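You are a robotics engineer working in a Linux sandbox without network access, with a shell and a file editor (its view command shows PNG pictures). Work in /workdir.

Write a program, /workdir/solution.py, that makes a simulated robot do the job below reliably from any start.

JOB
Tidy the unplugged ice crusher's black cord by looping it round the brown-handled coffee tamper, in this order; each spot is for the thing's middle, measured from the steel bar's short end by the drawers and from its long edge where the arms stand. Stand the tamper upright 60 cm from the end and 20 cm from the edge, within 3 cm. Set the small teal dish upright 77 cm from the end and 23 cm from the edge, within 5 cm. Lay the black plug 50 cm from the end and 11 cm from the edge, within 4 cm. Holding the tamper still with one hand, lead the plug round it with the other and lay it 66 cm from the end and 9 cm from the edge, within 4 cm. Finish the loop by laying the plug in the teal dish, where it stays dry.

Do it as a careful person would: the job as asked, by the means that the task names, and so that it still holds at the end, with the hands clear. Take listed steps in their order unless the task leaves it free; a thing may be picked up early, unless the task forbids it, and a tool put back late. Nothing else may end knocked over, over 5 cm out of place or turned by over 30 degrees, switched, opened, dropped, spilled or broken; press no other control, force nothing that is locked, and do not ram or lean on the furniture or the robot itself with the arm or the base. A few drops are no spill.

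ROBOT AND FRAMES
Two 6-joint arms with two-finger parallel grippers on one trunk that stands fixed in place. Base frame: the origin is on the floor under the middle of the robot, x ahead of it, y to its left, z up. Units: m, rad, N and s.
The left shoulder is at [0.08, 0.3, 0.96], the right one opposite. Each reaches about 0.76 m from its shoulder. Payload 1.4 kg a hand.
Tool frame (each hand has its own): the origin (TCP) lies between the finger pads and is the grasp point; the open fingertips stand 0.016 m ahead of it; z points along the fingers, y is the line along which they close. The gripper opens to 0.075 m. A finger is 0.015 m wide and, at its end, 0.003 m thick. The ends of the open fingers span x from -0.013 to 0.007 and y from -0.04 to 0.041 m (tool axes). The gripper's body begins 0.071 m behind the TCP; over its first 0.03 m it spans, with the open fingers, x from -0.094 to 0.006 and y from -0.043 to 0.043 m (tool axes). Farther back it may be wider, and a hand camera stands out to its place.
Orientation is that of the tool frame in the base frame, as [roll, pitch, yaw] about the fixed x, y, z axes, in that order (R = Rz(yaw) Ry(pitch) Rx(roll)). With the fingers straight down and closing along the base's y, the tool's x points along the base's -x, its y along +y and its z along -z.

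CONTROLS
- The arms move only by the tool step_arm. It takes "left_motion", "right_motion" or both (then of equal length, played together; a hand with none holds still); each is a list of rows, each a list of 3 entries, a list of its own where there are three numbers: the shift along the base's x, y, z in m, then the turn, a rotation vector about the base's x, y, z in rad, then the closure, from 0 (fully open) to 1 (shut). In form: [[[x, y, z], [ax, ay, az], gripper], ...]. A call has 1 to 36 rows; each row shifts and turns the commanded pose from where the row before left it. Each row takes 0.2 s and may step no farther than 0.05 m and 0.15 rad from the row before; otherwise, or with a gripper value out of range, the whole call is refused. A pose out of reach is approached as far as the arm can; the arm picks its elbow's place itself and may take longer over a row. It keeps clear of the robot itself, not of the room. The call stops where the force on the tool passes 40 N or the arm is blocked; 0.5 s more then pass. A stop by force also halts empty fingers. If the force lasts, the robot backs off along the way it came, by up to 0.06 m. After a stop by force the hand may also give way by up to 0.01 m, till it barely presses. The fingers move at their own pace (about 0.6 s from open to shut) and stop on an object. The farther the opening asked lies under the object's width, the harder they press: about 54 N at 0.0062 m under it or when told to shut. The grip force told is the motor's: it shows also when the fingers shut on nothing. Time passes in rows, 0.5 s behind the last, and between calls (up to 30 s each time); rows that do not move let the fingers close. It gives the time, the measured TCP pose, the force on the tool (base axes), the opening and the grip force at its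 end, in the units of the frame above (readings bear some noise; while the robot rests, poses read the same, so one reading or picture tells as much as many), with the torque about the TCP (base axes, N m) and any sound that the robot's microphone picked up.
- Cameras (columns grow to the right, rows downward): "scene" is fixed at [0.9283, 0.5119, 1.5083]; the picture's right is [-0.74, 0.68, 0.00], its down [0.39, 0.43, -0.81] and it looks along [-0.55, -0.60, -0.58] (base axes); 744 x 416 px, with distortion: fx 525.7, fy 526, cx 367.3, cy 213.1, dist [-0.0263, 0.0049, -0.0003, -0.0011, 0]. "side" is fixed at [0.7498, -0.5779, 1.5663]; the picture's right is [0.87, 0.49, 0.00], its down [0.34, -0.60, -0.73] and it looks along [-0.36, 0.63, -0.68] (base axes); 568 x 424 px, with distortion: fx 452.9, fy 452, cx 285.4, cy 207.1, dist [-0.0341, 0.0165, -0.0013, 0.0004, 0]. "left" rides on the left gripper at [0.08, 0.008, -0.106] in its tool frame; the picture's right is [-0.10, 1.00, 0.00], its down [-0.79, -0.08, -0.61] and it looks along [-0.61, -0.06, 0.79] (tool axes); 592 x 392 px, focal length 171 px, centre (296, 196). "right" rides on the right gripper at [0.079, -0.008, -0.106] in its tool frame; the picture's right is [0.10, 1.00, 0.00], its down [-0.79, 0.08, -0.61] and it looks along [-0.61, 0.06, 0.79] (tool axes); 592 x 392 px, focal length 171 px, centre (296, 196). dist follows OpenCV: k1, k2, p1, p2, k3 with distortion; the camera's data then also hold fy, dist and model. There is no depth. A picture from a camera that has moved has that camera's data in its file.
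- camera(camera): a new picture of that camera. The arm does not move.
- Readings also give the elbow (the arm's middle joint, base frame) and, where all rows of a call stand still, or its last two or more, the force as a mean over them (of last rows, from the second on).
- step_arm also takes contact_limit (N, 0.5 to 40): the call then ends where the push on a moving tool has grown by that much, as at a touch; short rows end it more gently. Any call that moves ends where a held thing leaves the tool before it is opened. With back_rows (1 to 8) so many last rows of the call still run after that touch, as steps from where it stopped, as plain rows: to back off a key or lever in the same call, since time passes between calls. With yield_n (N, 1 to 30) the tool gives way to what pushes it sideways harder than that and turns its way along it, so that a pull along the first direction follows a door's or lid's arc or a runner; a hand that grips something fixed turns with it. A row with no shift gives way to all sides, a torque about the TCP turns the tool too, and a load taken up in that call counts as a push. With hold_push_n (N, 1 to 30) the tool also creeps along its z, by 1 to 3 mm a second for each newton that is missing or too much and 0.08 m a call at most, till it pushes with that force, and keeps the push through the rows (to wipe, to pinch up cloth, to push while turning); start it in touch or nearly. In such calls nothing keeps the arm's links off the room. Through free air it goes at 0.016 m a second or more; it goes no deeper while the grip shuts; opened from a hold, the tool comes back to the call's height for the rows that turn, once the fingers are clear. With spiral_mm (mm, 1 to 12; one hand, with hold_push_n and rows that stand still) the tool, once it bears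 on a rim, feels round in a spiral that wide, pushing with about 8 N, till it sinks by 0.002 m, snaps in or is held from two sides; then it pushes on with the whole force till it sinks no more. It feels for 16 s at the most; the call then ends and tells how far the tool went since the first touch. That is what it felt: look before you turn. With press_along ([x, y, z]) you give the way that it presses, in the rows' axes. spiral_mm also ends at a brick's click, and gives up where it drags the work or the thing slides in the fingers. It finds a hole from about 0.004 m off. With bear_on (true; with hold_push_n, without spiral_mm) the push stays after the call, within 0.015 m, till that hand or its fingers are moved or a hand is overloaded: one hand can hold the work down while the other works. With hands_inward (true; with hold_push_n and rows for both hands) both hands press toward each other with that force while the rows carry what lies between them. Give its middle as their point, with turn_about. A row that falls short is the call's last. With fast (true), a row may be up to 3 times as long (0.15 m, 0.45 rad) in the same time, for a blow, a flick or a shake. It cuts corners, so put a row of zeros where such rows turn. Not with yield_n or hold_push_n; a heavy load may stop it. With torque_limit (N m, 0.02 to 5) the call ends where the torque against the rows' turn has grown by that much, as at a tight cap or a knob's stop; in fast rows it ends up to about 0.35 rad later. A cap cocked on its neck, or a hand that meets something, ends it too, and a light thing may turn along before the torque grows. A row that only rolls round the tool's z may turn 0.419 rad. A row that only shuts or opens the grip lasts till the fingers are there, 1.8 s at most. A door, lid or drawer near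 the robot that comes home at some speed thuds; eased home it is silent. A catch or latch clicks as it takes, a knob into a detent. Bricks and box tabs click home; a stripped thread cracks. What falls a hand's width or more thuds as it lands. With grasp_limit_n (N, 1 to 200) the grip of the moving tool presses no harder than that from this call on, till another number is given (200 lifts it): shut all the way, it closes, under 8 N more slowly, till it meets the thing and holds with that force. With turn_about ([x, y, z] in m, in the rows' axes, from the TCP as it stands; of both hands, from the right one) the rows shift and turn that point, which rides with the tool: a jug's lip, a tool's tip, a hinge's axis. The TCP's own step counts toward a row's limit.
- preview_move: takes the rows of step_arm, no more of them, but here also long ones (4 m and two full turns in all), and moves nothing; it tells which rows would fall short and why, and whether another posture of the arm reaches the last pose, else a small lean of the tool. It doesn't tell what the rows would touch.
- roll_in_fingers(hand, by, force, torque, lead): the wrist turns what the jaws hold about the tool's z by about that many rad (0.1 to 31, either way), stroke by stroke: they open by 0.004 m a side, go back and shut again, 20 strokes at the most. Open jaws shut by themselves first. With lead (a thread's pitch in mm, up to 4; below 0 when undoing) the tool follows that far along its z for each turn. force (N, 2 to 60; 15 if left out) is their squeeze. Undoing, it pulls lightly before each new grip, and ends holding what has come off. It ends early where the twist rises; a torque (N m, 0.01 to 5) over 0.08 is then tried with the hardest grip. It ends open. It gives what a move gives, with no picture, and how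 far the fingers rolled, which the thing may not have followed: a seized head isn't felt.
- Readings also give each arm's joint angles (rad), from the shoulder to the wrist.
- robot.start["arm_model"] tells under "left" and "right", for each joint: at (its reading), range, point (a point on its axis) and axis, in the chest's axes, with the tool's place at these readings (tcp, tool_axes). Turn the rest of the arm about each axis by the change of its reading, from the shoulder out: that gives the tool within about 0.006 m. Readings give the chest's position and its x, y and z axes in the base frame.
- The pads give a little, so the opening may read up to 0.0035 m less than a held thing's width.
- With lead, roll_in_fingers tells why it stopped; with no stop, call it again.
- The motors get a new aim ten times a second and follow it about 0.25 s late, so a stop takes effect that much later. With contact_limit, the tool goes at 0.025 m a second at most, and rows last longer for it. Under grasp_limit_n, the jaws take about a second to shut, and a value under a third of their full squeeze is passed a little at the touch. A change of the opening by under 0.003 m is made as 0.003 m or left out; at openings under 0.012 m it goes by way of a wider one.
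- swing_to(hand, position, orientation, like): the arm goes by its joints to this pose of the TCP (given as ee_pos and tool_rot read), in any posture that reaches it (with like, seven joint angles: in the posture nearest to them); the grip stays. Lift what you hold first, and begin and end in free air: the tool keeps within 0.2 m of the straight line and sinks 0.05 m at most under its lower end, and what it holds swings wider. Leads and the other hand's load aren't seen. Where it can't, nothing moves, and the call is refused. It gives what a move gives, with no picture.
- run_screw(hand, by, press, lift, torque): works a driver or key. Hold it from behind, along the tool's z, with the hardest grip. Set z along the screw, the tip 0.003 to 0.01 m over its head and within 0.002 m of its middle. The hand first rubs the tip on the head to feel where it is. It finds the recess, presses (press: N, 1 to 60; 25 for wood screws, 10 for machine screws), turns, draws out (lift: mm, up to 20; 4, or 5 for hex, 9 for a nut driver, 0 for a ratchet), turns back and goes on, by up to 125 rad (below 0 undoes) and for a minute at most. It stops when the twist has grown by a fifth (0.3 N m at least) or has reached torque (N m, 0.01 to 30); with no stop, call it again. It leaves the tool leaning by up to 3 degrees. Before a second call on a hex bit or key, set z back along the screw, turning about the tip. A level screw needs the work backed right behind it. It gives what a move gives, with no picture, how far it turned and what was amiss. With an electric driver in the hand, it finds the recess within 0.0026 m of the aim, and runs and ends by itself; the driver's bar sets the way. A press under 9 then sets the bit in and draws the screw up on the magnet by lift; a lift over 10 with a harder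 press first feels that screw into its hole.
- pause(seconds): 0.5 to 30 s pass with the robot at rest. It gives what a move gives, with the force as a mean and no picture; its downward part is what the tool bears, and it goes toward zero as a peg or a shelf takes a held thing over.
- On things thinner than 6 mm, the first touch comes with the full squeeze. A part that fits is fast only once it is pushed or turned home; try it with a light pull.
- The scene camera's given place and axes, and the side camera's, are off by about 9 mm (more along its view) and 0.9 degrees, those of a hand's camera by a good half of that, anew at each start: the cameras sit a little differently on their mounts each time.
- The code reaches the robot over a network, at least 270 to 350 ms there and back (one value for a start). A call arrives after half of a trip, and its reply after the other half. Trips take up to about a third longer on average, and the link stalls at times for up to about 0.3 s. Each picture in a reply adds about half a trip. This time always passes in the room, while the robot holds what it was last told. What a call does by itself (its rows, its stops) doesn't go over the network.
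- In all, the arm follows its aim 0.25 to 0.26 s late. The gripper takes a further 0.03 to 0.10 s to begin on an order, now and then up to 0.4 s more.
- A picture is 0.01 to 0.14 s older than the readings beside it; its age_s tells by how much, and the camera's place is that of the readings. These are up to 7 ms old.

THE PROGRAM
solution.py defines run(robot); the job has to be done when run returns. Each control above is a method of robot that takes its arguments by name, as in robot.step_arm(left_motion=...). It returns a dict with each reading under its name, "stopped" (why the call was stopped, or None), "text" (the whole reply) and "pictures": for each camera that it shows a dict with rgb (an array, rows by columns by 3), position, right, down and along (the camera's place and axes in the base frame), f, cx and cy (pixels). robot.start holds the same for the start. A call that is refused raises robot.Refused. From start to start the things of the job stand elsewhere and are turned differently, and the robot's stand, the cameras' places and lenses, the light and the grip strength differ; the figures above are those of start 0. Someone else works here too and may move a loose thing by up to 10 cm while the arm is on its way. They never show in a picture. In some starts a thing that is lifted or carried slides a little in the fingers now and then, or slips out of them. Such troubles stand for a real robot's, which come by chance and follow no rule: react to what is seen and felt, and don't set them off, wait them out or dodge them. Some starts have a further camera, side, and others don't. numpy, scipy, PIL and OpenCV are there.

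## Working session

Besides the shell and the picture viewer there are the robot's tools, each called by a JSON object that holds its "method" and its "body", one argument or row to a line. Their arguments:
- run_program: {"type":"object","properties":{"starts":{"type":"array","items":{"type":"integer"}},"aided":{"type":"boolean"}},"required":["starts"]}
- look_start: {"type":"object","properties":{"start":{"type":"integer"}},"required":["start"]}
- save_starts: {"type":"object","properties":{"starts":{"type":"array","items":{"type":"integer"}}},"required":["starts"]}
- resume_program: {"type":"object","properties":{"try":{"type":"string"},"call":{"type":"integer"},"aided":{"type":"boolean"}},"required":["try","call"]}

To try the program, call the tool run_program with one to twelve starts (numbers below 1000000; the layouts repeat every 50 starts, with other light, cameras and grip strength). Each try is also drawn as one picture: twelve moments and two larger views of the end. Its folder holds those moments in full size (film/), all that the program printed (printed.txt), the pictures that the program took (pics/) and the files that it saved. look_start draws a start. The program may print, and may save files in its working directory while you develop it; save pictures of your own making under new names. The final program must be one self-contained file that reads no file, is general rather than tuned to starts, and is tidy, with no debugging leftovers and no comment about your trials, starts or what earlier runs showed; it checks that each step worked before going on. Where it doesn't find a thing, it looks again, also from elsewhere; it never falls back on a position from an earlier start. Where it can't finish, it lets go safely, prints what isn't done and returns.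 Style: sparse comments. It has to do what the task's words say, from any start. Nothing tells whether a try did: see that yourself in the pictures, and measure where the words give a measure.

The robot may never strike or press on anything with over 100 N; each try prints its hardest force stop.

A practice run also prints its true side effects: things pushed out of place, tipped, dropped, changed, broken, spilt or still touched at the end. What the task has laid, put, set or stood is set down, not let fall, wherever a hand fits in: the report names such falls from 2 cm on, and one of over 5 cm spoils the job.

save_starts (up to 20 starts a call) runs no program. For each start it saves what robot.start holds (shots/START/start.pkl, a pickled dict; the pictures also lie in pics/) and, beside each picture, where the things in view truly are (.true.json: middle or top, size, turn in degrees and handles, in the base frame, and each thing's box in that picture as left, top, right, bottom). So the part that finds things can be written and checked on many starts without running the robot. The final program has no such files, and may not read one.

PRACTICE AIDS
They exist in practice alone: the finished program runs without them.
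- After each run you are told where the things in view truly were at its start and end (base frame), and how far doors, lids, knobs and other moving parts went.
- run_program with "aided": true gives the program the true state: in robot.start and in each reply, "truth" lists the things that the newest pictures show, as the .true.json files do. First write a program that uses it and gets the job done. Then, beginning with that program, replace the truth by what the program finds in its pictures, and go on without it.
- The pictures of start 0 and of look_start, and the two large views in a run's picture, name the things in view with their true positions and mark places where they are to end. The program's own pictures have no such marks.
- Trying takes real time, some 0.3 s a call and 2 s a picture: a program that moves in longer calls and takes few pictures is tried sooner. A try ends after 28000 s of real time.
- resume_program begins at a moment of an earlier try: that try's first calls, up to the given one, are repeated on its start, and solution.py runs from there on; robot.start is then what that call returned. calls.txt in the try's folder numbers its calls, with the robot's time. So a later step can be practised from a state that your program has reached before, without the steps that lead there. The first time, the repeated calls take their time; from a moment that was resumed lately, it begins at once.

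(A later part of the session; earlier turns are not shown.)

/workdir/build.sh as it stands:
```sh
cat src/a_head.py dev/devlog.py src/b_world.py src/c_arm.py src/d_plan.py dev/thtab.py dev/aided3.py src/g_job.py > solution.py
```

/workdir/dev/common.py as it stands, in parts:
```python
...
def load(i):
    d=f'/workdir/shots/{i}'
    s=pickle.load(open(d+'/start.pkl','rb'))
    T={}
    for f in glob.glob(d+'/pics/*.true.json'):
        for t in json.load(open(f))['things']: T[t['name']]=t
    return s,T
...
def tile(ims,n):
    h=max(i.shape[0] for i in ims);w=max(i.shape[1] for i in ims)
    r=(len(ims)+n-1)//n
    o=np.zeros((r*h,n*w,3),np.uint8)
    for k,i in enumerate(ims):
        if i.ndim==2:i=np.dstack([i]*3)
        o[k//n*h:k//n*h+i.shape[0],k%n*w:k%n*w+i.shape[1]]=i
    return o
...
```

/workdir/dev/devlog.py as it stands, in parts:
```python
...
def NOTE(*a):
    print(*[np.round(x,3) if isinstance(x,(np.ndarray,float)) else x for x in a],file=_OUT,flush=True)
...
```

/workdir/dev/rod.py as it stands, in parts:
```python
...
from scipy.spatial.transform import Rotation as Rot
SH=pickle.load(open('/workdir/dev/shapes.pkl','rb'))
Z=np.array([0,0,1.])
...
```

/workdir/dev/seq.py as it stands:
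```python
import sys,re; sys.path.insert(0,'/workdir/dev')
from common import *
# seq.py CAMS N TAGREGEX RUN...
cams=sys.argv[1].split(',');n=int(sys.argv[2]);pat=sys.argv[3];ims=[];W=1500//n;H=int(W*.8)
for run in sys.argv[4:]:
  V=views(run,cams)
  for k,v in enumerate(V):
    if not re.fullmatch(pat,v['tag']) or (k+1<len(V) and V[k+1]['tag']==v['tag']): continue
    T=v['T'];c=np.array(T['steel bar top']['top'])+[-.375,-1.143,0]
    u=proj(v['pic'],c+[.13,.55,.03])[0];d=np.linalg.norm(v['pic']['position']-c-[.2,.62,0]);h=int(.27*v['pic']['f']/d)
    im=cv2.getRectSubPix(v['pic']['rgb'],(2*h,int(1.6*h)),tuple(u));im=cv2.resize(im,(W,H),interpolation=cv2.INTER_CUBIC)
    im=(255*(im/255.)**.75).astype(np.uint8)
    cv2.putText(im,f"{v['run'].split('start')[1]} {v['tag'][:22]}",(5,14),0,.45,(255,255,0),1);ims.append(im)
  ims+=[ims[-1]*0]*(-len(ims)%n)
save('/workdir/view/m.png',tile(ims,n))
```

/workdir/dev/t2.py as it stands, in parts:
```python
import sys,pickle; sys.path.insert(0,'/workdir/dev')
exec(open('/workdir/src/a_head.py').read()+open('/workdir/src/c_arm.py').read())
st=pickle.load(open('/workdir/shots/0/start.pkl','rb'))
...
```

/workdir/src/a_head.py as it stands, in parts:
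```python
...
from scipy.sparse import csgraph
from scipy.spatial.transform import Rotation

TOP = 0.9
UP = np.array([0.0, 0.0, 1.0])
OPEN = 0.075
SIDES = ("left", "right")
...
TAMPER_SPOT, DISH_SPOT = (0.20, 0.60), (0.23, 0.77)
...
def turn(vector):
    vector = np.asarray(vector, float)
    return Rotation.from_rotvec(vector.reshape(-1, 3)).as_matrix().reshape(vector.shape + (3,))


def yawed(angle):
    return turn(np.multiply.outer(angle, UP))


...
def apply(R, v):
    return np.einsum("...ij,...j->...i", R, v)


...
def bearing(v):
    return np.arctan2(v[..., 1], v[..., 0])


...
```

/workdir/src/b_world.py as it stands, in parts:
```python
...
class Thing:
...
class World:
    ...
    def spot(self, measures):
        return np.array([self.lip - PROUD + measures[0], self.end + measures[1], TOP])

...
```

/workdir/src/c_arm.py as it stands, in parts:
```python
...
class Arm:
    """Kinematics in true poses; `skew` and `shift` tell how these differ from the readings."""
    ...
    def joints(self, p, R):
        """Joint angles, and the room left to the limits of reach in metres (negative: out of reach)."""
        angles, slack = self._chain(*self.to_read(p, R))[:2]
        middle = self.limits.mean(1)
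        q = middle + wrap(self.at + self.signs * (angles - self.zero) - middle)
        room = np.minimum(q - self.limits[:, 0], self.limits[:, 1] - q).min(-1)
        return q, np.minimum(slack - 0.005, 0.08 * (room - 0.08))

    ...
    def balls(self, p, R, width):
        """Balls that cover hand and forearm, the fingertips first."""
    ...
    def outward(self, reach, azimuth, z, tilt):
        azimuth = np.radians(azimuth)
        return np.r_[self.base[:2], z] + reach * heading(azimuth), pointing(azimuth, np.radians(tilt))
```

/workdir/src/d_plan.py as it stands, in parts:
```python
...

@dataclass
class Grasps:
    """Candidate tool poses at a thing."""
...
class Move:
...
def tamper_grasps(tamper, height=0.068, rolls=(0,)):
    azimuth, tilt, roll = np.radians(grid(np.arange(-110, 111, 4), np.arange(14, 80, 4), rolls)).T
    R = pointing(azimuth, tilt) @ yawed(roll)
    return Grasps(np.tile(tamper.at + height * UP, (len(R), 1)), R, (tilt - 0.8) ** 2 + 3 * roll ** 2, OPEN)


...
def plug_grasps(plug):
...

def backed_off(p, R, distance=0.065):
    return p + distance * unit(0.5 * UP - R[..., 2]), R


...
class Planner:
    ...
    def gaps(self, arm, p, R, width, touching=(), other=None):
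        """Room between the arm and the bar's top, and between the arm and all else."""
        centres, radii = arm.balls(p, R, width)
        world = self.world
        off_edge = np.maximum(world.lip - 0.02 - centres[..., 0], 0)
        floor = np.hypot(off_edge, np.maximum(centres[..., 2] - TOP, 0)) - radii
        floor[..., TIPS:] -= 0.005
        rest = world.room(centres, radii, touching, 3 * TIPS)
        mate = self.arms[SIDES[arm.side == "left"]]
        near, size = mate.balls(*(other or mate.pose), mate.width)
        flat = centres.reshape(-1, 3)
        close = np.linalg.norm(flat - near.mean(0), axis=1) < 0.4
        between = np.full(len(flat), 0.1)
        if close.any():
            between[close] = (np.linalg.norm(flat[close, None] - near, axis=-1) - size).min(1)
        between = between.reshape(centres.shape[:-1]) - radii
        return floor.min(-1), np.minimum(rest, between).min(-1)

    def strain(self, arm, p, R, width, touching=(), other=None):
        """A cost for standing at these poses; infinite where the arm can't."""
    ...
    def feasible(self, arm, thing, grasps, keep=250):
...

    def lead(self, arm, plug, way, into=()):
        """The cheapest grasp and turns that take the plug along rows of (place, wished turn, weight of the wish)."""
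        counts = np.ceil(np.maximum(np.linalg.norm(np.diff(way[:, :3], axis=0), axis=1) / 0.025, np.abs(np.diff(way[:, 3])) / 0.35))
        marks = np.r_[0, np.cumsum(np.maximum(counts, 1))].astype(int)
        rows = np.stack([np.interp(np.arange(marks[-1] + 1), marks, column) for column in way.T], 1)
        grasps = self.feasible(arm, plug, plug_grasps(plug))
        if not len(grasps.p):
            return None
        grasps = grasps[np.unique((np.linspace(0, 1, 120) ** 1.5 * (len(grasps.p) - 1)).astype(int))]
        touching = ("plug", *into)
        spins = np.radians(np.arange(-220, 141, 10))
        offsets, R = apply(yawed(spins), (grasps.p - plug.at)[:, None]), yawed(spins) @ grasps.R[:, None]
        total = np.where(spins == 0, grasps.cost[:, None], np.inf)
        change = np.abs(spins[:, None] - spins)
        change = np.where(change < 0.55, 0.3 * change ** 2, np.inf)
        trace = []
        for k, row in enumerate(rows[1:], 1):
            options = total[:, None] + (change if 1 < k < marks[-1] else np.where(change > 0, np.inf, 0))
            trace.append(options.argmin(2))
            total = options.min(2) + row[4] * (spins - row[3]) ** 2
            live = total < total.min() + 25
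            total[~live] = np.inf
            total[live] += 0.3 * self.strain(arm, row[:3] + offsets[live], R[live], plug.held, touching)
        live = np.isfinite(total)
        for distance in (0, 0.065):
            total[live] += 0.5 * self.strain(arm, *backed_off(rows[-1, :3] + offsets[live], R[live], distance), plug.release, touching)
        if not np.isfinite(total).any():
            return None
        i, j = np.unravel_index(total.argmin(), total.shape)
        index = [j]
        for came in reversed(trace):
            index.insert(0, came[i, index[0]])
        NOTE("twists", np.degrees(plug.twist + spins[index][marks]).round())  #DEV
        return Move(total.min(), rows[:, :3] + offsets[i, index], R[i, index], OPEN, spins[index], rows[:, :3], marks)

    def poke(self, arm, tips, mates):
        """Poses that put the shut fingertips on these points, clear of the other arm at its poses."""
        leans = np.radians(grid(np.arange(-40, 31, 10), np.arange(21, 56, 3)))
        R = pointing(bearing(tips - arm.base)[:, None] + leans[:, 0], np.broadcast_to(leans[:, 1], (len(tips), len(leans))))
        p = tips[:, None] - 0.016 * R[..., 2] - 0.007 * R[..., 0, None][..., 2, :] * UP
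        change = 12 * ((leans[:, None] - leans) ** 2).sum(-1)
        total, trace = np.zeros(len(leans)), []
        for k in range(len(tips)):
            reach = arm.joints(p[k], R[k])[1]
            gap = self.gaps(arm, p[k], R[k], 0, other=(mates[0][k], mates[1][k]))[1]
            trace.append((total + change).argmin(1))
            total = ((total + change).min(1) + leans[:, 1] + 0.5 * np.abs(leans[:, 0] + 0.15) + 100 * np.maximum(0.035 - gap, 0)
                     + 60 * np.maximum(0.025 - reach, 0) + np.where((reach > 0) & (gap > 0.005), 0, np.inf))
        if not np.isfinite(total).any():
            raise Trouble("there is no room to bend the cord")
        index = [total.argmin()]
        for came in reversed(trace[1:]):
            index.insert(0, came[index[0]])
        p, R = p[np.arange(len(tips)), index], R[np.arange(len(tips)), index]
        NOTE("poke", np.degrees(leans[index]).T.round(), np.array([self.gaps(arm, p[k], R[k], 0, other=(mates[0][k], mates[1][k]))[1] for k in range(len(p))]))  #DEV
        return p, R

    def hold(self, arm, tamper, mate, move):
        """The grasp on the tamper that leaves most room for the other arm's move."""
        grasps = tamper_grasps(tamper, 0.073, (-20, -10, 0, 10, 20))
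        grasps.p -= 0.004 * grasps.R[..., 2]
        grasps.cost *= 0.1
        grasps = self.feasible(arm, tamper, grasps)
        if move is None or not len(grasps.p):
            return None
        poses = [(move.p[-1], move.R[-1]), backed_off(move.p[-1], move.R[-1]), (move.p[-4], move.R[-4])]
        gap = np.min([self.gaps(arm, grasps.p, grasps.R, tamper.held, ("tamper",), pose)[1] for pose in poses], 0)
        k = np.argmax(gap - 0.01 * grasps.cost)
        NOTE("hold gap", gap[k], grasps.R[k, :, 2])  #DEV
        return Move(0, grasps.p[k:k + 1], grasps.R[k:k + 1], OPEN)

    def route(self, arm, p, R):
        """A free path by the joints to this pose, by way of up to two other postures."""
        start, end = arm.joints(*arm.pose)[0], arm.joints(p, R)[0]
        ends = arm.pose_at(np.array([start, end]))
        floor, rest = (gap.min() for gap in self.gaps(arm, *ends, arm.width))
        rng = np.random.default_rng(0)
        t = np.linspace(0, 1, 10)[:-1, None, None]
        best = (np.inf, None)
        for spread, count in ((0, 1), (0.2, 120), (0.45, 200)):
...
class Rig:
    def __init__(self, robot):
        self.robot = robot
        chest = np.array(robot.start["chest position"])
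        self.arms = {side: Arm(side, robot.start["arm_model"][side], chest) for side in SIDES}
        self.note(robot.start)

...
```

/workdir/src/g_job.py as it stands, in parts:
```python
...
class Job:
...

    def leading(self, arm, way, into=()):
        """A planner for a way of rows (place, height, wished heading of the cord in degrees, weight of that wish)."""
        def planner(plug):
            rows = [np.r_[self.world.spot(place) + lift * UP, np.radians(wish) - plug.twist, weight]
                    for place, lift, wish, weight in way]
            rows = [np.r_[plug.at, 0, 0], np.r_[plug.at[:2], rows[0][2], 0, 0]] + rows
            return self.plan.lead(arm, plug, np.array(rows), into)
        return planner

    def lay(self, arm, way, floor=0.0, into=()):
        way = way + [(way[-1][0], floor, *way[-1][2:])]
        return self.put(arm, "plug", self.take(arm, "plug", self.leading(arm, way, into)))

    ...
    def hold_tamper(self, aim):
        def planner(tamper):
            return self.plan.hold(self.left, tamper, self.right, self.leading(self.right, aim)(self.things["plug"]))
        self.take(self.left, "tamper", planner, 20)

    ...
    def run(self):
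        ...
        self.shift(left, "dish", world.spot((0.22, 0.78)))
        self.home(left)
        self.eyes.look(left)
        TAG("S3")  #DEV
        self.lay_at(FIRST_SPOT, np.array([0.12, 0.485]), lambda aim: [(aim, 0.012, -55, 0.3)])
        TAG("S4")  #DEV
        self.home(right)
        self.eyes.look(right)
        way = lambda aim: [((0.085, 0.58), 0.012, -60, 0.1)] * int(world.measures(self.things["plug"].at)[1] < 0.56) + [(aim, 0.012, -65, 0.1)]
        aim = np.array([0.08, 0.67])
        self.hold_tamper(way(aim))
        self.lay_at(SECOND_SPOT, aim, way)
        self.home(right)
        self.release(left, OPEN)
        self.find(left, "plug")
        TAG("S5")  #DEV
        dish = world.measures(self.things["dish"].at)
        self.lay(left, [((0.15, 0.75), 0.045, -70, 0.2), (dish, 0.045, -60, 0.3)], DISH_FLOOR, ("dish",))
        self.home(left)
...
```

```bash
cd /workdir; cat > dev/msum.sh <<'E'
for i in $(seq 0 49); do echo $i: $(grep -h '^start\|^hand\|^bend\|^S[345]' /tmp/mock/$i/notes.txt | awk '{printf "%s ", $6}') $(grep -h 'hold gap' /tmp/mock/$i/notes.txt | tail -1| awk '{print "gap",$3}') $(grep "^$i " /tmp/mock.txt | grep -o 'Not done.*\|Error.*'); done
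E
sh dev/msum.sh
```

```text
0: 64 24 -56 -46 44 -16 gap -0.042
1: 216 146 26 -54 -64 -14 -64 gap -0.024
2: 59 -11 -61 -61 -11 -61 gap -0.022
3: 324 264 164 64 -56 -56 4 -56 gap -0.027
4: 312 252 142 42 -48 -38 42 -38 gap -0.053
5: 279 199 79 -31 -51 19 -61 gap -0.041
6: 208 128 8 -62 -62 -2 -62 gap -0.031
7: 35 -25 -65 -65 -5 -55 gap -0.033
8: 134 64 -56 -56 14 -56 gap -0.031
9: 91 21 -59 -59 11 -59 gap -0.034
10: 159 99 -21 -61 -61 9 -61 gap -0.021
11: 14 -26 -66 -66 -6 -56 gap -0.035
12: -7 -27 -67 -67 3 -57 gap -0.04
13: 45 -5 -65 -65 5 -55 gap -0.026
14: 156 76 -24 -44 16 -54 gap -0.015
15: -57 -37 -57 -57 33 -47 gap -0.028
16: 25 -15 -55 -55 35 -45 gap -0.031
17: -101 -51 -61 -61 -11 -61 gap -0.046
18: 132 62 -48 -58 -8 -58 gap -0.033
19: 160 90 -10 -60 -60 10 -60 gap -0.029
20: 224 184 64 -36 -46 34 -46 gap -0.042
21: -68 -28 -58 -58 12 -58 gap -0.03
22: 103 13 -67 -57 3 -57 gap -0.037
23: 125 95 -25 -65 -65 -5 -55 gap -0.035
24: 211 131 11 -69 -69 -89 -59 gap -0.005
25: 157 137 37 -63 -63 -3 -63 gap -0.038
26: 66 -14 -74 -54 6 -64 gap -0.048
27: 316 246 136 26 -54 -64 -4 -64 gap -0.032
28: -78 -48 -68 -68 12 -58 gap -0.04
29: 33 -27 -67 -57 13 -57 gap -0.037
30: 237 147 37 -53 -63 -73 -63 gap -0.038
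31: 179 129 29 -61 -61 -1 -61 gap -0.037
32: 174 114 -6 -56 -56 14 -56 gap -0.024
33: 138 68 -32 -42 18 -62 gap -0.03
34: 49 9 -71 -61 -11 -61 gap -0.024
35: 54 34 -56 -56 14 -56 gap -0.036
36: 135 75 15 -45 45 -35 gap -0.025
37: 19 -31 -61 -51 29 -41 gap -0.033
38: 33 -17 -67 -57 3 -57 gap -0.037
39: 94 54 -36 -46 34 -46 gap -0.025
40: 50 0 -60 -60 0 -60 gap -0.034
41: 99 29 -51 -51 29 -41 gap -0.033
42: -15 -25 -65 -55 15 -55 gap -0.033
43: -122 -52 -62 -62 -2 -62 gap -0.036
44: 184 114 -6 -56 -56 34 -46 gap -0.047
45: 74 Not done: the right hand can't move the plug
46: 343 273 173 73 -37 -47 13 -57 gap -0.034
47: 196 116 -4 -64 -64 26 -44 gap -0.039
48: -78 -28 -68 -58 -8 -58 gap -0.048
49: 151 81 -19 -69 -59 11 -59 gap -0.028
```

```bash
cd /workdir; cat src/a_head.py src/b_world.py src/c_arm.py src/d_plan.py | grep -v '#DEV' > dev/core.py; cat > dev/k5.py <<'E'
import sys; sys.path.insert(0,'/workdir/dev')
from common import load
from core import *
st,T=load(0);arms={s:Arm(s,st['arm_model'][s],np.array(st['chest position'])) for s in SIDES};L,A=arms['left'],arms['right']
for cx,cy in((.68,.4),(.73,.45),(.73,.5),(.78,.4),(.78,.5),(.83,.45)):
    w=World(cx-.36,cy-1.143,np.array([cx-.045,cy-.55,TOP]));P=Planner(w,arms)
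    for a in(L,A): a.read=a.outward(.2,60 if a is L else -60,1.2,28)
    tam=Thing('tamper',w.spot(TAMPER_SPOT));w.things['tamper']=tam;w.things['dish']=Thing('dish',w.spot((.22,.78)))
    g=tamper_grasps(tam,.073,(-60,-45,-30,-15,0,15,30));g.p-=.004*g.R[...,2];g.cost*=0
    g=g[np.isfinite(P.strain(L,g.p,g.R,OPEN,('tamper',)))];g=g[L.joints(g.p,g.R)[1]>.008];g=g[::max(1,len(g.p)//400)];cl,rl=L.balls(g.p,g.R,.036)
    out=[]
    for th in(-80,-60,-40,-20):
        pl=Thing('plug',w.spot((.08,.66)));pl.middle=pl.at+.031*UP;pl.axes=yawed(np.radians(th+90.));w.things['plug']=pl
        h=plug_grasps(pl);h=h[h.cost<2.2];h=h[np.isfinite(P.strain(A,h.p,h.R,.06,('plug',)))];h=h[A.joints(h.p,h.R)[1]>.008];h=h[::max(1,len(h.p)//100)];cr,rr=A.balls(h.p,h.R,.055)
        G=np.array([(np.linalg.norm(cl[:,:,None]-c,axis=-1)-rl[:,None]-rr).min((1,2)) for c in cr]);i,j=np.unravel_index(G.argmax(),G.shape)
        f=lambda R:(int(np.degrees(bearing(R[:,2]))),int(np.degrees(np.arccos(-R[2,2]))),int(np.degrees(np.arcsin(R[2,1]))))
        out.append(f"{th}: {G.max()*1000:.0f} L{f(g.R[j])} R{f(h.R[i])}".replace(', ',','))
    print(cx,cy,*out,sep=' ')
E
export OMP_NUM_THREADS=1; python3 dev/k5.py
```

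```text
0.68 0.4 -80: 51 L(-94,74,-42) R(53,48,-25) -60: 45 L(-89,74,-28) R(0,36,28) -40: 67 L(-106,74,28) R(12,36,-25) -20: 61 L(-86,62,-13) R(6,56,12)
0.73 0.45 -80: 45 L(-86,74,-28) R(65,55,-17) -60: 38 L(-86,74,-28) R(65,39,-27) -40: 35 L(-86,74,-28) R(12,40,-26) -20: 45 L(-74,58,0) R(12,56,15)
0.73 0.5 -80: 48 L(-89,74,-28) R(59,51,-21) -60: 45 L(-89,74,-28) R(0,36,28) -40: 44 L(-89,74,-28) R(48,32,-31) -20: 52 L(-82,58,0) R(12,56,15)
0.78 0.4 -80: 18 L(-58,70,-54) R(84,43,8) -60: 15 L(-58,70,-54) R(102,39,8) -40: 26 L(-66,70,14) R(0,55,20) -20: 30 L(-66,70,14) R(12,56,15)
0.78 0.5 -80: 29 L(-65,61,-13) R(59,55,-20) -60: 25 L(-58,62,-49) R(89,43,15) -40: 33 L(-74,70,0) R(48,32,-31) -20: 43 L(-74,70,0) R(12,56,15)
0.83 0.45 -80: 3 L(-50,74,-28) R(66,31,15) -60: 3 L(-53,78,-57) R(89,39,15) -40: 7 L(-58,70,28) R(53,31,-31) -20: 5 L(-58,70,28) R(18,55,19)
```

```bash
cd /workdir; sed -e 's/for cx,cy in(.*):/for cx,cy,aim in[(.83,.45,a) for a in((.08,.66),(.07,.645),(.09,.64),(.06,.66),(.11,.65),(.08,.68))]+[(.78,.4,a) for a in((.07,.645),(.09,.64),(.06,.66),(.08,.68))]:/' -e 's/w.spot((.08,.66))/w.spot(aim)/' -e 's/print(cx,cy,/print(cx,cy,aim,/' -e 's/g.p-=.004/g.p-=.008/' -e 's/>.008\]/>.004]/g' dev/k5.py > dev/k6.py; export OMP_NUM_THREADS=1; python3 dev/k6.py
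```

```text
0.83 0.45 (0.08, 0.66) -80: 13 L(-58,74,-14) R(59,55,-20) -60: 11 L(-58,78,-57) R(89,39,15) -40: 17 L(-62,74,14) R(0,55,20) -20: 21 L(-62,74,14) R(12,56,15)
0.83 0.45 (0.07, 0.645) -80: 28 L(-58,74,-14) R(72,43,14) -60: 18 L(-58,74,-14) R(0,36,28) -40: 23 L(-62,74,14) R(42,27,-27) -20: 30 L(-58,70,14) R(12,56,15)
0.83 0.45 (0.09, 0.64) -80: 20 L(-58,78,-57) R(59,27,16) -60: 22 L(-58,78,-57) R(78,39,21) -40: 14 L(-58,78,-57) R(59,31,31) -20: 13 L(-58,70,14) R(12,56,15)
0.83 0.45 (0.06, 0.66) -80: 22 L(-62,74,14) R(59,51,-21) -60: 16 L(-62,74,14) R(48,32,-29) -40: 33 L(-62,74,14) R(0,55,20) -20: 37 L(-62,74,14) R(18,55,19)
0.83 0.45 (0.11, 0.65) -80: 12 L(-50,70,-54) R(84,43,8) -60: 8 L(-58,78,-57) R(72,43,25) -40: 1 L(-58,78,-43) R(48,32,-31) -20: -0 L(-58,74,-14) R(18,55,19)
0.83 0.45 (0.08, 0.68) -80: 2 L(-62,74,14) R(59,55,-20) -60: 1 L(-53,74,-56) R(89,43,15) -40: 10 L(-62,74,14) R(59,31,-31) -20: 11 L(-62,74,14) R(18,55,19)
0.78 0.4 (0.07, 0.645) -80: 38 L(-66,74,-14) R(66,43,17) -60: 32 L(-66,74,-14) R(-6,40,27) -40: 40 L(-66,70,0) R(-6,56,17) -20: 43 L(-66,70,0) R(12,56,15)
0.78 0.4 (0.09, 0.64) -80: 38 L(-70,78,-43) R(53,43,24) -60: 28 L(-62,74,-56) R(72,39,24) -40: 26 L(-66,70,0) R(0,55,20) -20: 23 L(-66,74,-14) R(18,51,19)
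0.78 0.4 (0.06, 0.66) -80: 34 L(-66,74,-14) R(59,55,-20) -60: 27 L(-66,74,-14) R(36,32,31) -40: 39 L(-66,70,0) R(36,32,-30) -20: 49 L(-66,70,0) R(12,56,15)
0.78 0.4 (0.08, 0.68) -80: 13 L(-66,70,0) R(53,48,-25) -60: 11 L(-58,70,-54) R(84,39,18) -40: 17 L(-66,70,0) R(0,55,20) -20: 24 L(-66,70,0) R(18,55,19)
```

```bash
cd /workdir; python3 - <<'E'
p='/workdir/src/d_plan.py';s=open(p).read()
a=s.index('    def lead(');b=s.index('        change = np.abs(spins[:, None] - spins)')
s=s[:a]+'''    def endings(self, arm, plug, row, touching):
        """Grasps on the plug, and what it costs to let go at this row's place after each turn."""
        grasps = self.feasible(arm, plug, plug_grasps(plug))
        p, R = row[:3] + apply(yawed(SPINS), (grasps.p - plug.at)[:, None]), yawed(SPINS) @ grasps.R[:, None]
        cost = np.tile(row[4] * (SPINS - row[3]) ** 2, (len(p), 1))
        cost[:, np.abs(SPINS - row[3] / 2) > np.abs(row[3] / 2) + 0.9] = np.inf
        for distance, weight in ((0, 1), (0.065, 0.3)):
            live = np.isfinite(cost)
            cost[live] += weight * self.strain(arm, *backed_off(p[live], R[live], distance), plug.release, touching)
        return grasps, p, R, cost

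    def lead(self, arm, plug, way, into=()):
        """The cheapest grasp and turns that take the plug along rows of (place, wished turn, weight of the wish)."""
        counts = np.ceil(np.maximum(np.linalg.norm(np.diff(way[:, :3], axis=0), axis=1) / 0.025, np.abs(np.diff(way[:, 3])) / 0.35))
        marks = np.r_[0, np.cumsum(np.maximum(counts, 1))].astype(int)
        rows = np.stack([np.interp(np.arange(marks[-1] + 1), marks, column) for column in way.T], 1)
        touching, spins = ("plug", *into), SPINS
        grasps, p, R, ending = self.endings(arm, plug, way[-1], touching)
        promise = grasps.cost + ending.min(1)
        order = np.argsort(promise)[:np.isfinite(promise).sum()]
        if not len(order):
            return None
        order = order[np.unique((np.linspace(0, 1, 100) ** 2 * (len(order) - 1)).astype(int))]
        offsets, R = p[order] - way[-1, :3], R[order]
        total = np.where(spins == 0, grasps.cost[order, None], np.inf)
'''+s[b:]
s=s.replace('''        live = np.isfinite(total)
        for distance in (0, 0.065):
            total[live] += 0.5 * self.strain(arm, *backed_off(rows[-1, :3] + offsets[live], R[live], distance), plug.release, touching)
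''','''        total += ending[order]
''')
a=s.index('    def hold(');b=s.index('    def route(')
s=s[:a]+'''    def hold(self, arm, tamper, mate, row):
        """The grasp on the tamper that leaves the other arm room to lay the plug at this row's place."""
        grasps = tamper_grasps(tamper, 0.073, (-60, -45, -30, -15, 0, 15, 30))
        grasps.p -= 0.006 * grasps.R[..., 2]
        grasps.cost *= 0.1
        grasps = self.feasible(arm, tamper, grasps, 150)
        plug = self.world.things["plug"]
        takes, p, R, cost = self.endings(mate, plug, row, ("plug",))
        cost += takes.cost[:, None]
        live = cost < cost.min(initial=1e3) + 3.5
        if not live.any() or not len(grasps.p):
            return None
        step = max(1, live.sum() // 250)
        mine, sizes = arm.balls(grasps.p, grasps.R, tamper.held)
        theirs, radii = mate.balls(p[live][::step], R[live][::step], plug.release)
        gap = np.array([(distance.cdist(mine.reshape(-1, 3), balls) - radii).min(1) for balls in theirs])
        gap = (gap.reshape(len(theirs), -1, len(sizes)) - sizes).min(2)
        total = cost[live][::step, None] + 150 * np.maximum(0.04 - gap, 0) + 0.5 * grasps.cost
        k = total.min(0).argmin()
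        NOTE("hold gap", gap[total[:, k].argmin(), k], grasps.R[k, :, 2])  #DEV
        return Move(0, grasps.p[k:k + 1], grasps.R[k:k + 1], OPEN)

'''+s[b:]
s=s.replace('''            between[close] = (np.linalg.norm(flat[close, None] - near, axis=-1) - size).min(1)''','''            between[close] = (distance.cdist(flat[close], near) - size).min(1) - ARMS_APART''')
s=s.replace("for distance, weight in","for back, weight in").replace("R[live], distance)","R[live], back)")
s=s.replace("def backed_off(p, R, distance=0.065):\n    return p + distance *","def backed_off(p, R, by=0.065):\n    return p + by *")
s=s.replace("100 * np.maximum(0.035 - gap, 0)","100 * np.maximum(0.028 - gap, 0)").replace("(gap > 0.005)","(gap > -0.003)")
s=s.replace('''@dataclass
class Grasps:''','''ARMS_APART = 0.01
SPINS = np.radians(np.arange(-220, 141, 10))


@dataclass
class Grasps:''')
open(p,'w').write(s)
p='/workdir/src/a_head.py';s=open(p).read()
s=s.replace("from scipy.spatial.transform","from scipy.spatial import distance\nfrom scipy.spatial.transform")
open(p,'w').write(s)
p='/workdir/src/g_job.py';s=open(p).read()
a=s.index('    def leading(');b=s.index('    def lay(')
s=s[:a]+'''    def row(self, place, lift, wish, weight):
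        """A point on the plug's way: where, how high, the cord's wished heading there, and the weight of that wish."""
        return np.r_[self.world.spot(place) + lift * UP, np.radians(wish) - self.things["plug"].twist, weight]

    def leading(self, arm, way, into=()):
        def planner(plug):
            rows = [self.row(*point) for point in way]
            return self.plan.lead(arm, plug, np.array([np.r_[plug.at, 0, 0], np.r_[plug.at[:2], rows[0][2], 0, 0]] + rows), into)
        return planner

'''+s[b:]
s=s.replace('''            return self.plan.hold(self.left, tamper, self.right, self.leading(self.right, aim)(self.things["plug"]))''','''            return self.plan.hold(self.left, tamper, self.right, self.row(aim, 0, -65, 1.5))''')
s=s.replace("self.hold_tamper(way(aim))","self.hold_tamper(aim)").replace("np.array([0.08, 0.67])","np.array([0.075, 0.662])").replace("[(aim, 0.012, -65, 0.1)]","[(aim, 0.012, -65, 0.5)]")
open(p,'w').write(s)
E
sh build.sh; export OMP_NUM_THREADS=1; python3 dev/mock.py 1 > /tmp/mock.txt; sh dev/msum.sh | paste - -; head -3 /tmp/mock.txt
```

```text
0: 64 14 -66 -66 gap 0.007 Not done: the right hand can't move the plug	1: 216 146 26 -54 -64 -74 -64 gap 0.04
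2: 59 -11 -61 -61 -71 -61 gap 0.039	3: 324 264 164 64 -56 -56 -86 -56 gap 0.038
4: 312 252 142 22 -58 -58 -18 -58 gap 0.033	5: 279 199 89 -21 -61 -61 -21 -61 gap 0.041
6: 208 128 8 -62 -62 -72 -62 gap 0.033	7: 35 -25 -65 -55 -75 -65 gap 0.035
8: 134 54 -56 -56 -86 -56 gap 0.038	9: 91 31 -59 -59 -69 -59 gap 0.038
10: 159 99 -21 -61 -61 -21 -61 gap 0.042	11: 14 -26 -66 -56 -26 -56 gap 0.045
12: -7 -27 -67 -67 -17 -57 gap 0.039	13: 45 -15 -65 -55 -75 -65 gap 0.027
14: 156 76 -34 -44 -24 -54 gap 0.034	15: -57 -37 -67 -57 -37 -57 gap 0.034
16: 25 -15 -65 -65 -35 -55 gap 0.035	17: -101 -51 -61 -61 -81 -61 gap 0.029
18: 132 62 -48 -58 -78 -58 gap 0.041	19: 160 100 0 -60 -60 -90 -60 gap 0.038
20: 224 184 64 -36 -56 -36 -56 gap 0.031	21: -68 -28 -58 -58 -88 -58 gap 0.034
22: 103 13 -67 -57 -77 -57 gap 0.032	23: 125 75 -35 -55 -75 -65 gap 0.031
24: 211 121 11 -69 -59 -69 -59 gap 0.04	25: 157 137 27 -63 -63 -93 -63 gap 0.031
26: 66 -14 -64 -54 -74 -64 gap 0.031	27: 316 246 136 16 -64 -64 -74 -64 gap 0.034
28: -78 -48 -68 -68 -68 -58 gap 0.039	29: 33 -27 -67 -57 -27 -57 gap 0.038
30: 237 147 17 -63 -63 -73 -63 gap 0.035	31: 179 129 29 -61 -61 -91 -61 gap 0.034
32: 174 104 -16 -66 -66 -26 -56 gap 0.042	33: 138 68 -42 -52 -22 -62 gap 0.04
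34: 49 9 -61 -61 -71 -61 gap 0.035	35: 54 34 -56 -56 -66 -56 gap 0.043
36: 135 75 -25 -55 -35 -55 gap 0.035	37: 19 -21 -61 -61 -31 -51 gap 0.037
38: 33 -17 -67 -57 -67 -57 gap 0.041	39: 94 54 -36 -46 -26 -56 gap 0.035
40: 50 -10 -70 -60 -70 -60 gap 0.039	41: 99 19 -61 -61 -31 -51 gap 0.034
42: -15 -25 -65 -55 -65 -55 gap 0.032	43: -122 -52 -62 -62 -72 -62 gap 0.029
44: 184 114 -16 -66 -66 -26 -56 gap 0.029	45: 74 Not done: the right hand can't move the plug
46: 343 263 163 63 -57 -57 -87 -57 gap 0.038	47: 196 116 -4 -64 -64 -34 -54 gap 0.032
48: -78 -38 -68 -58 -78 -58 gap 0.029	49: 151 71 -49 -59 -69 -59 gap 0.037
0 245s 144 calls cpu 3: Not done: the right hand can't move the plug
1 328s 201 calls cpu 5: S5 220 780 15 th -64 tilt 19 tamper 200 600 dish 220 780
2 293s 183 calls cpu 6: S5 220 780 18 th -61 tilt 2 tamper 200 600 dish 220 780
```

{"method": "run_program", "body": {
  "starts": [1,31,13,3],
  "aided": true
}}

```text
start 1: the program ran to its end; ended at 380 s after 213 calls; force stops 1, the hardest at 40 N; side effects: olive dish was let fall 3 cm into its place; picture: runs/020_start1/film.png
truly, at the start (base frame, m): coffee tamper middle [0.417, 0.108, 0.944], turned 78.0 degrees; steel bar top top [0.68, 0.4, 0.9], turned -90.0 degrees; olive dish middle [0.589, 0.13, 0.918], turned -64.0 degrees; ice crusher plug middle [0.471, -0.355, 0.92], turned -54.0 degrees; copper jigger middle [0.4, -0.45, 0.943], turned 90.0 degrees; ice crusher cord middle [0.474, -0.269, 0.91]; lid middle [0.412, 0.278, 0.711], turned -89.0 degrees; fork middle [0.404, -0.563, 0.696], turned -108.0 degrees; teaspoon middle [0.392, -0.325, 0.692], turned -78.0 degrees; lid middle [0.412, 0.071, 0.711], turned -93.0 degrees; spoon drawer middle [0.523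, -0.45, 0.722], slid to 0.0 (shut 0.0, open 0.46)
truly, at the end (base frame, m): coffee tamper middle [0.514, -0.142, 0.944], turned 81.0 degrees; steel bar top top [0.68, 0.4, 0.9], turned -90.0 degrees; olive dish middle [0.512, 0.069, 0.918], turned -60.0 degrees; ice crusher plug middle [0.513, 0.059, 0.92], turned 1.0 degrees; copper jigger middle [0.4, -0.45, 0.943], turned 90.0 degrees; ice crusher cord middle [0.511, -0.122, 0.945]; teaspoon middle [0.392, -0.325, 0.692], turned -78.0 degrees; ice crusher middle [0.738, -0.156, 1.06], turned 91.0 degrees
truly, parts that move: spoon drawer slides from 0 (shut) to 460 (open) mm: 0 at the start, 0 to 0 on the way, 0 at the end; ice crusher hopper drawer slides from 0 (shut) to 170 (open) mm: 0 at the start, 0 to 0.9 on the way, 0.9 at the end; napkin drawer slides from 0 (shut) to 460 (open) mm: 0 at the start, 0 to 0 on the way, 0 at the end
start 166 388 20 th 216 tilt 19
hand0 104 705 19 th 136 tilt 42
hand1 59 755 16 th 74 tilt 45
bend 60 586 20 th -44 tilt 71
S3 126 490 20 th -51 tilt 90
S4 88 658 18 th -63 tilt 57
S5 208 802 20 th -89 tilt 46 tamper 209 601 dish 207 812

start 31: the program ran to its end; ended at 387 s after 231 calls; force stops 0; side effects: none; picture: runs/020_start31/film.png
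truly, at the start (base frame, m): coffee tamper middle [0.533, 0.015, 0.944], turned 73.0 degrees; steel bar top top [0.78, 0.5, 0.9], turned -90.0 degrees; olive dish middle [0.513, 0.263, 0.918], turned 63.0 degrees; ice crusher plug middle [0.688, -0.127, 0.921], turned -91.0 degrees; copper jigger middle [0.5, -0.35, 0.943], turned 90.0 degrees; spoon drawer middle [0.623, -0.35, 0.722], slid to 0.0 (shut 0.0, open 0.46); juice carton middle [0.515, 0.288, 0.596], turned -92.0 degrees; juice carton middle [0.512, 0.378, 0.596], turned -89.0 degrees; juice carton middle [0.512, 0.171, 0.596], turned -93.0 degrees; ice crusher cord middle [0.62, -0.066, 0.914]; juice cupboard door middle [0.41, 0.189, 0.474], turned to 0.0 degrees (shut 0.0, open 105.0)
truly, at the end (base frame, m): coffee tamper middle [0.614, -0.051, 0.944], turned 24.0 degrees; steel bar top top [0.78, 0.5, 0.9], turned -90.0 degrees; olive dish middle [0.63, 0.136, 0.918], turned 93.0 degrees; ice crusher plug middle [0.629, 0.127, 0.92], turned -2.0 degrees; copper jigger middle [0.5, -0.35, 0.943], turned 90.0 degrees; lid middle [0.512, 0.378, 0.711], turned -89.0 degrees; lid middle [0.515, 0.288, 0.711], turned -92.0 degrees; ice crusher cord middle [0.608, -0.038, 0.956]
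truly, parts that move: spoon drawer slides from 0 (shut) to 460 (open) mm: 0 at the start, 0 to 0 on the way, 0 at the end; juice cupboard door turns from 0 (shut) to 105 (open) degrees: 0 at the start, 0 to 0 on the way, 0 at the end; ice crusher hopper drawer slides from 0 (shut) to 170 (open) mm: 0 at the start, 0 to 0 on the way, 0 at the end; napkin drawer slides from 0 (shut) to 460 (open) mm: 0 at the start, 0 to 0 on the way, 0 at the end; ice maker flap turns from 0 (shut) to 95 (open) degrees: -0 at the start, -0 to -0 on the way, -0 at the end
start 283 516 21 th 179 tilt 26
hand0 102 704 20 th 88 tilt 43
hand1 62 761 17 th 27 tilt 43
bend 88 583 16 th -47 tilt 45
missed dish 0.0
S3 117 492 20 th -33 tilt 74
S4 77 653 16 th -50 tilt 45
S5 224 770 20 th -92 tilt 45 tamper 209 592 dish 225 779

start 13: the program ran to its end; ended at 374 s after 220 calls; force stops 0; side effects: none; picture: runs/020_start13/film.png
truly, at the start (base frame, m): coffee tamper middle [0.454, -0.014, 0.944], turned -166.0 degrees; steel bar top top [0.73, 0.45, 0.9], turned -90.0 degrees; olive dish middle [0.459, 0.226, 0.918], turned -86.0 degrees; ice crusher plug middle [0.578, -0.263, 0.921], turned 135.0 degrees; copper jigger middle [0.45, -0.4, 0.943], turned 90.0 degrees; spoon drawer middle [0.573, -0.4, 0.722], slid to 0.0 (shut 0.0, open 0.46); ice crusher cord middle [0.617, -0.126, 0.916]; ice maker flap middle [0.341, 0.665, 0.671], turned to -0.0 degrees (shut 0.0, open 95.0); juice cupboard door middle [0.36, 0.139, 0.474], turned to 0.0 degrees (shut 0.0, open 105.0)
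truly, at the end (base frame, m): coffee tamper middle [0.618, -0.065, 0.944], turned -143.0 degrees; steel bar top top [0.73, 0.45, 0.9], turned -90.0 degrees; olive dish middle [0.575, 0.095, 0.918], turned -91.0 degrees; ice crusher plug middle [0.584, 0.079, 0.934], turned -18.0 degrees; copper jigger middle [0.45, -0.4, 0.943], turned 90.0 degrees; ice crusher cord middle [0.57, -0.095, 0.922]; teaspoon middle [0.442, -0.275, 0.692], turned -78.0 degrees
truly, parts that move: spoon drawer slides from 0 (shut) to 460 (open) mm: 0 at the start, 0 to 0 on the way, 0 at the end; ice maker flap turns from 0 (shut) to 95 (open) degrees: -0 at the start, -0 to -0 on the way, -0 at the end; juice cupboard door turns from 0 (shut) to 105 (open) degrees: 0 at the start, 0 to 0 on the way, 0 at the end; ice crusher hopper drawer slides from 0 (shut) to 170 (open) mm: 0 at the start, 0 to 0 on the way, 0 at the end; napkin drawer slides from 0 (shut) to 460 (open) mm: 0 at the start, 0 to 0 on the way, 0 at the end
start 223 430 21 th 45 tilt 1
hand0 74 754 21 th -68 tilt 5
bend 84 581 21 th -64 tilt 1
S3 94 529 21 th -54 tilt 0
S3 89 514 21 th -49 tilt 0
S4 71 646 18 th -62 tilt 69
S5 229 772 34 th -108 tilt 46 tamper 263 628 dish 220 788

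start 3: the program ran to its end; ended at 551 s after 305 calls; force stops 0; side effects: tamper tipped; picture: runs/020_start3/film.png
truly, at the start (base frame, m): coffee tamper middle [0.522, 0.104, 0.944], turned -60.0 degrees; steel bar top top [0.78, 0.5, 0.9], turned -90.0 degrees; olive dish middle [0.646, 0.31, 0.918], turned 173.0 degrees; ice crusher plug middle [0.616, -0.18, 0.919], turned 54.0 degrees; copper jigger middle [0.5, -0.35, 0.943], turned 90.0 degrees; teaspoon middle [0.492, -0.225, 0.692], turned -78.0 degrees; lid middle [0.512, 0.378, 0.711], turned -89.0 degrees; fork middle [0.504, -0.463, 0.696], turned -108.0 degrees; spoon drawer middle [0.623, -0.35, 0.722], slid to 0.0 (shut 0.0, open 0.46); juice carton middle [0.515, 0.288, 0.596], turned -92.0 degrees; ice crusher cord middle [0.646, -0.174, 0.93]; juice carton middle [0.512, 0.378, 0.596], turned -89.0 degrees; juice cupboard door middle [0.41, 0.189, 0.474], turned to 0.0 degrees (shut 0.0, open 105.0)
truly, at the end (base frame, m): coffee tamper middle [0.595, -0.028, 0.922], turned 20.0 degrees; steel bar top top [0.78, 0.5, 0.9], turned -90.0 degrees; olive dish middle [0.625, 0.141, 0.918], turned 172.0 degrees; ice crusher plug middle [0.49, -0.151, 0.919], turned 23.0 degrees; ice crusher middle [0.799, -0.067, 1.06], turned 80.0 degrees; ice crusher cord middle [0.597, -0.196, 0.929]; copper jigger middle [0.5, -0.35, 0.943], turned 90.0 degrees; crushed ice bin middle [0.842, -0.074, 0.973], turned 80.0 degrees; ice crusher hopper drawer middle [0.83, -0.072, 1.161], slid to 0.0001 (shut 0.0, open 0.17); lid middle [0.512, 0.171, 0.711], turned -93.0 degrees; lid middle [0.515, 0.288, 0.711], turned -92.0 degrees; teaspoon middle [0.492, -0.225, 0.692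], turned -78.0 degrees; juice carton middle [0.512, 0.171, 0.596], turned -93.0 degrees
truly, parts that move: spoon drawer slides from 0 (shut) to 460 (open) mm: 0 at the start, 0 to 0 on the way, 0 at the end; juice cupboard door turns from 0 (shut) to 105 (open) degrees: 0 at the start, 0 to 0 on the way, 0 at the end; ice crusher hopper drawer slides from 0 (shut) to 170 (open) mm: 0 at the start, 0 to 0.4 on the way, 0.1 at the end
start 211 463 19 th 324 tilt 30
carry fell short
hand0 88 730 20 th 201 tilt 58
hand1 76 738 21 th 209 tilt 30
missed plug 0.0
hand2 85 717 19 th 171 tilt 31
hand3 84 730 22 th 62 tilt 44
bend 77 604 19 th -85 tilt 29
S3 67 504 19 th -69 tilt 27
S3 85 492 19 th -67 tilt 28
missed tamper 0.0
missed tamper 0.0
missed tamper 0.0
missed tamper 0.0
missed tamper 0.0
missed tamper 0.0
Not done: the tamper could not be gripped
```

```bash
cd /workdir; export OMP_NUM_THREADS=1; python3 dev/seq.py scene 7 'start|hand.|bend taut|bend|dish down|S3|S4|S5 down|S5' 020_start13 020_start3; grep -v '^  ' runs/020_start3/notes.txt | cut -c1-170 | head -60
```

```text
== start
start 211 463 19 th 324 tilt 30
== park
plan tamper left 0.0 tilt 46.0 y [-0.242  0.97   0.   ]
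== hand0
twists [324. 324. 204. 204. 214. 234. 264. 264.]
plan plug right 10.612 tilt 44.0 y [-0.836  0.546  0.052]
hand0 88 730 20 th 201 tilt 58
== hand1
twists [201. 201.  91. 101. 101.]
plan plug right 4.276 tilt 52.0 y [-0.971 -0.203 -0.128]
twists [245. 245. 135. 145. 145.]
plan plug right 7.664 tilt 52.0 y [-0.961  0.17   0.217]
hand1 76 738 21 th 209 tilt 30
== hand2
twists [209. 209. 119. 119. 119.]
plan plug right 4.897 tilt 48.0 y [-0.69   0.564  0.453]
twists [208. 208.  98.  98.  98.]
plan plug right 4.116 tilt 52.0 y [-0.941 -0.309 -0.137]
twists [205. 205.  95. 105. 105.]
plan plug right 4.219 tilt 52.0 y [-0.96  -0.229 -0.163]
hand2 85 717 19 th 171 tilt 31
== hand3
twists [171. 171.  61.  71.  71.]
plan plug right 4.088 tilt 52.0 y [-0.995  0.06   0.076]
hand3 84 730 22 th 62 tilt 44
twists [ 62.  62. -38. -68. -68. -48. -48. -48. -48.]
== bend
twists [ 62.  62. -38. -68. -68. -48. -48. -48. -48.]
plan plug left 1.64 tilt 40.0 y [-0.797  0.578 -0.173]
poke [[-10. -10. -10. -10. -10. -10. -10. -10. -10. -10. -10. -10. -10. -10.
 [ 36.  30.  24.  21.  21.  21.  24.  27.  30.  36.  39.  39.  21.  21.
 0.028 0.048 0.028 0.073 0.041 0.068]
over 0.017
lag [0.017 0.062 0.008] [0.019 0.049 0.016] [-0.021  0.001 -0.004] None
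lag [-0.018  0.027 -0.005] [-0.018  0.027 -0.005] [ 0.011 -0.008  0.003] stopped in row 12 (right hand): the arm was blocked; the commanded pose is now the measured one
lag [ 0.005 -0.012 -0.002] [-0.002 -0.003 -0.004] [-0.008  0.009 -0.002] None
lag [ 0.     0.002 -0.001] [ 0.     0.002 -0.001] [-0.001 -0.001 -0.001] None
lag [-0.002 -0.003  0.009] [-0.002 -0.003  0.009] [-0.    -0.001 -0.006] None
bend 77 604 19 th -85 tilt 29
== tamper
plan tamper left 0.021 tilt 54.0 y [0.616 0.788 0.   ]
== dish
plan dish left 0.002 tilt 24.0 y [ 0.9   -0.159  0.407]
== S3
twists [-85. -85. -75. -75.]
plan plug right 0.581 tilt 20.0 y [-0.976 -0.026 -0.216]
S3 67 504 19 th -69 tilt 27
twists [-69. -69. -59. -59.]
plan plug right 0.376 tilt 16.0 y [-0.902 -0.388 -0.191]
S3 85 492 19 th -67 tilt 28
== S4
hold gap 0.04 [ 0.2   -0.94  -0.276]
plan tamper left 0 tilt 74.0 y [ 0.818  0.315 -0.481]
hold gap 0.04 [ 0.519 -0.714 -0.469]
plan tamper left 0 tilt 62.0 y [0.809 0.588 0.   ]
hold gap 0.043 [ 0.321 -0.883 -0.342]
plan tamper left 0 tilt 70.0 y [ 0.755  0.457 -0.47 ]
hold gap 0.041 [ 0.321 -0.883 -0.342]
plan tamper left 0 tilt 70.0 y [ 0.755  0.457 -0.47 ]
```

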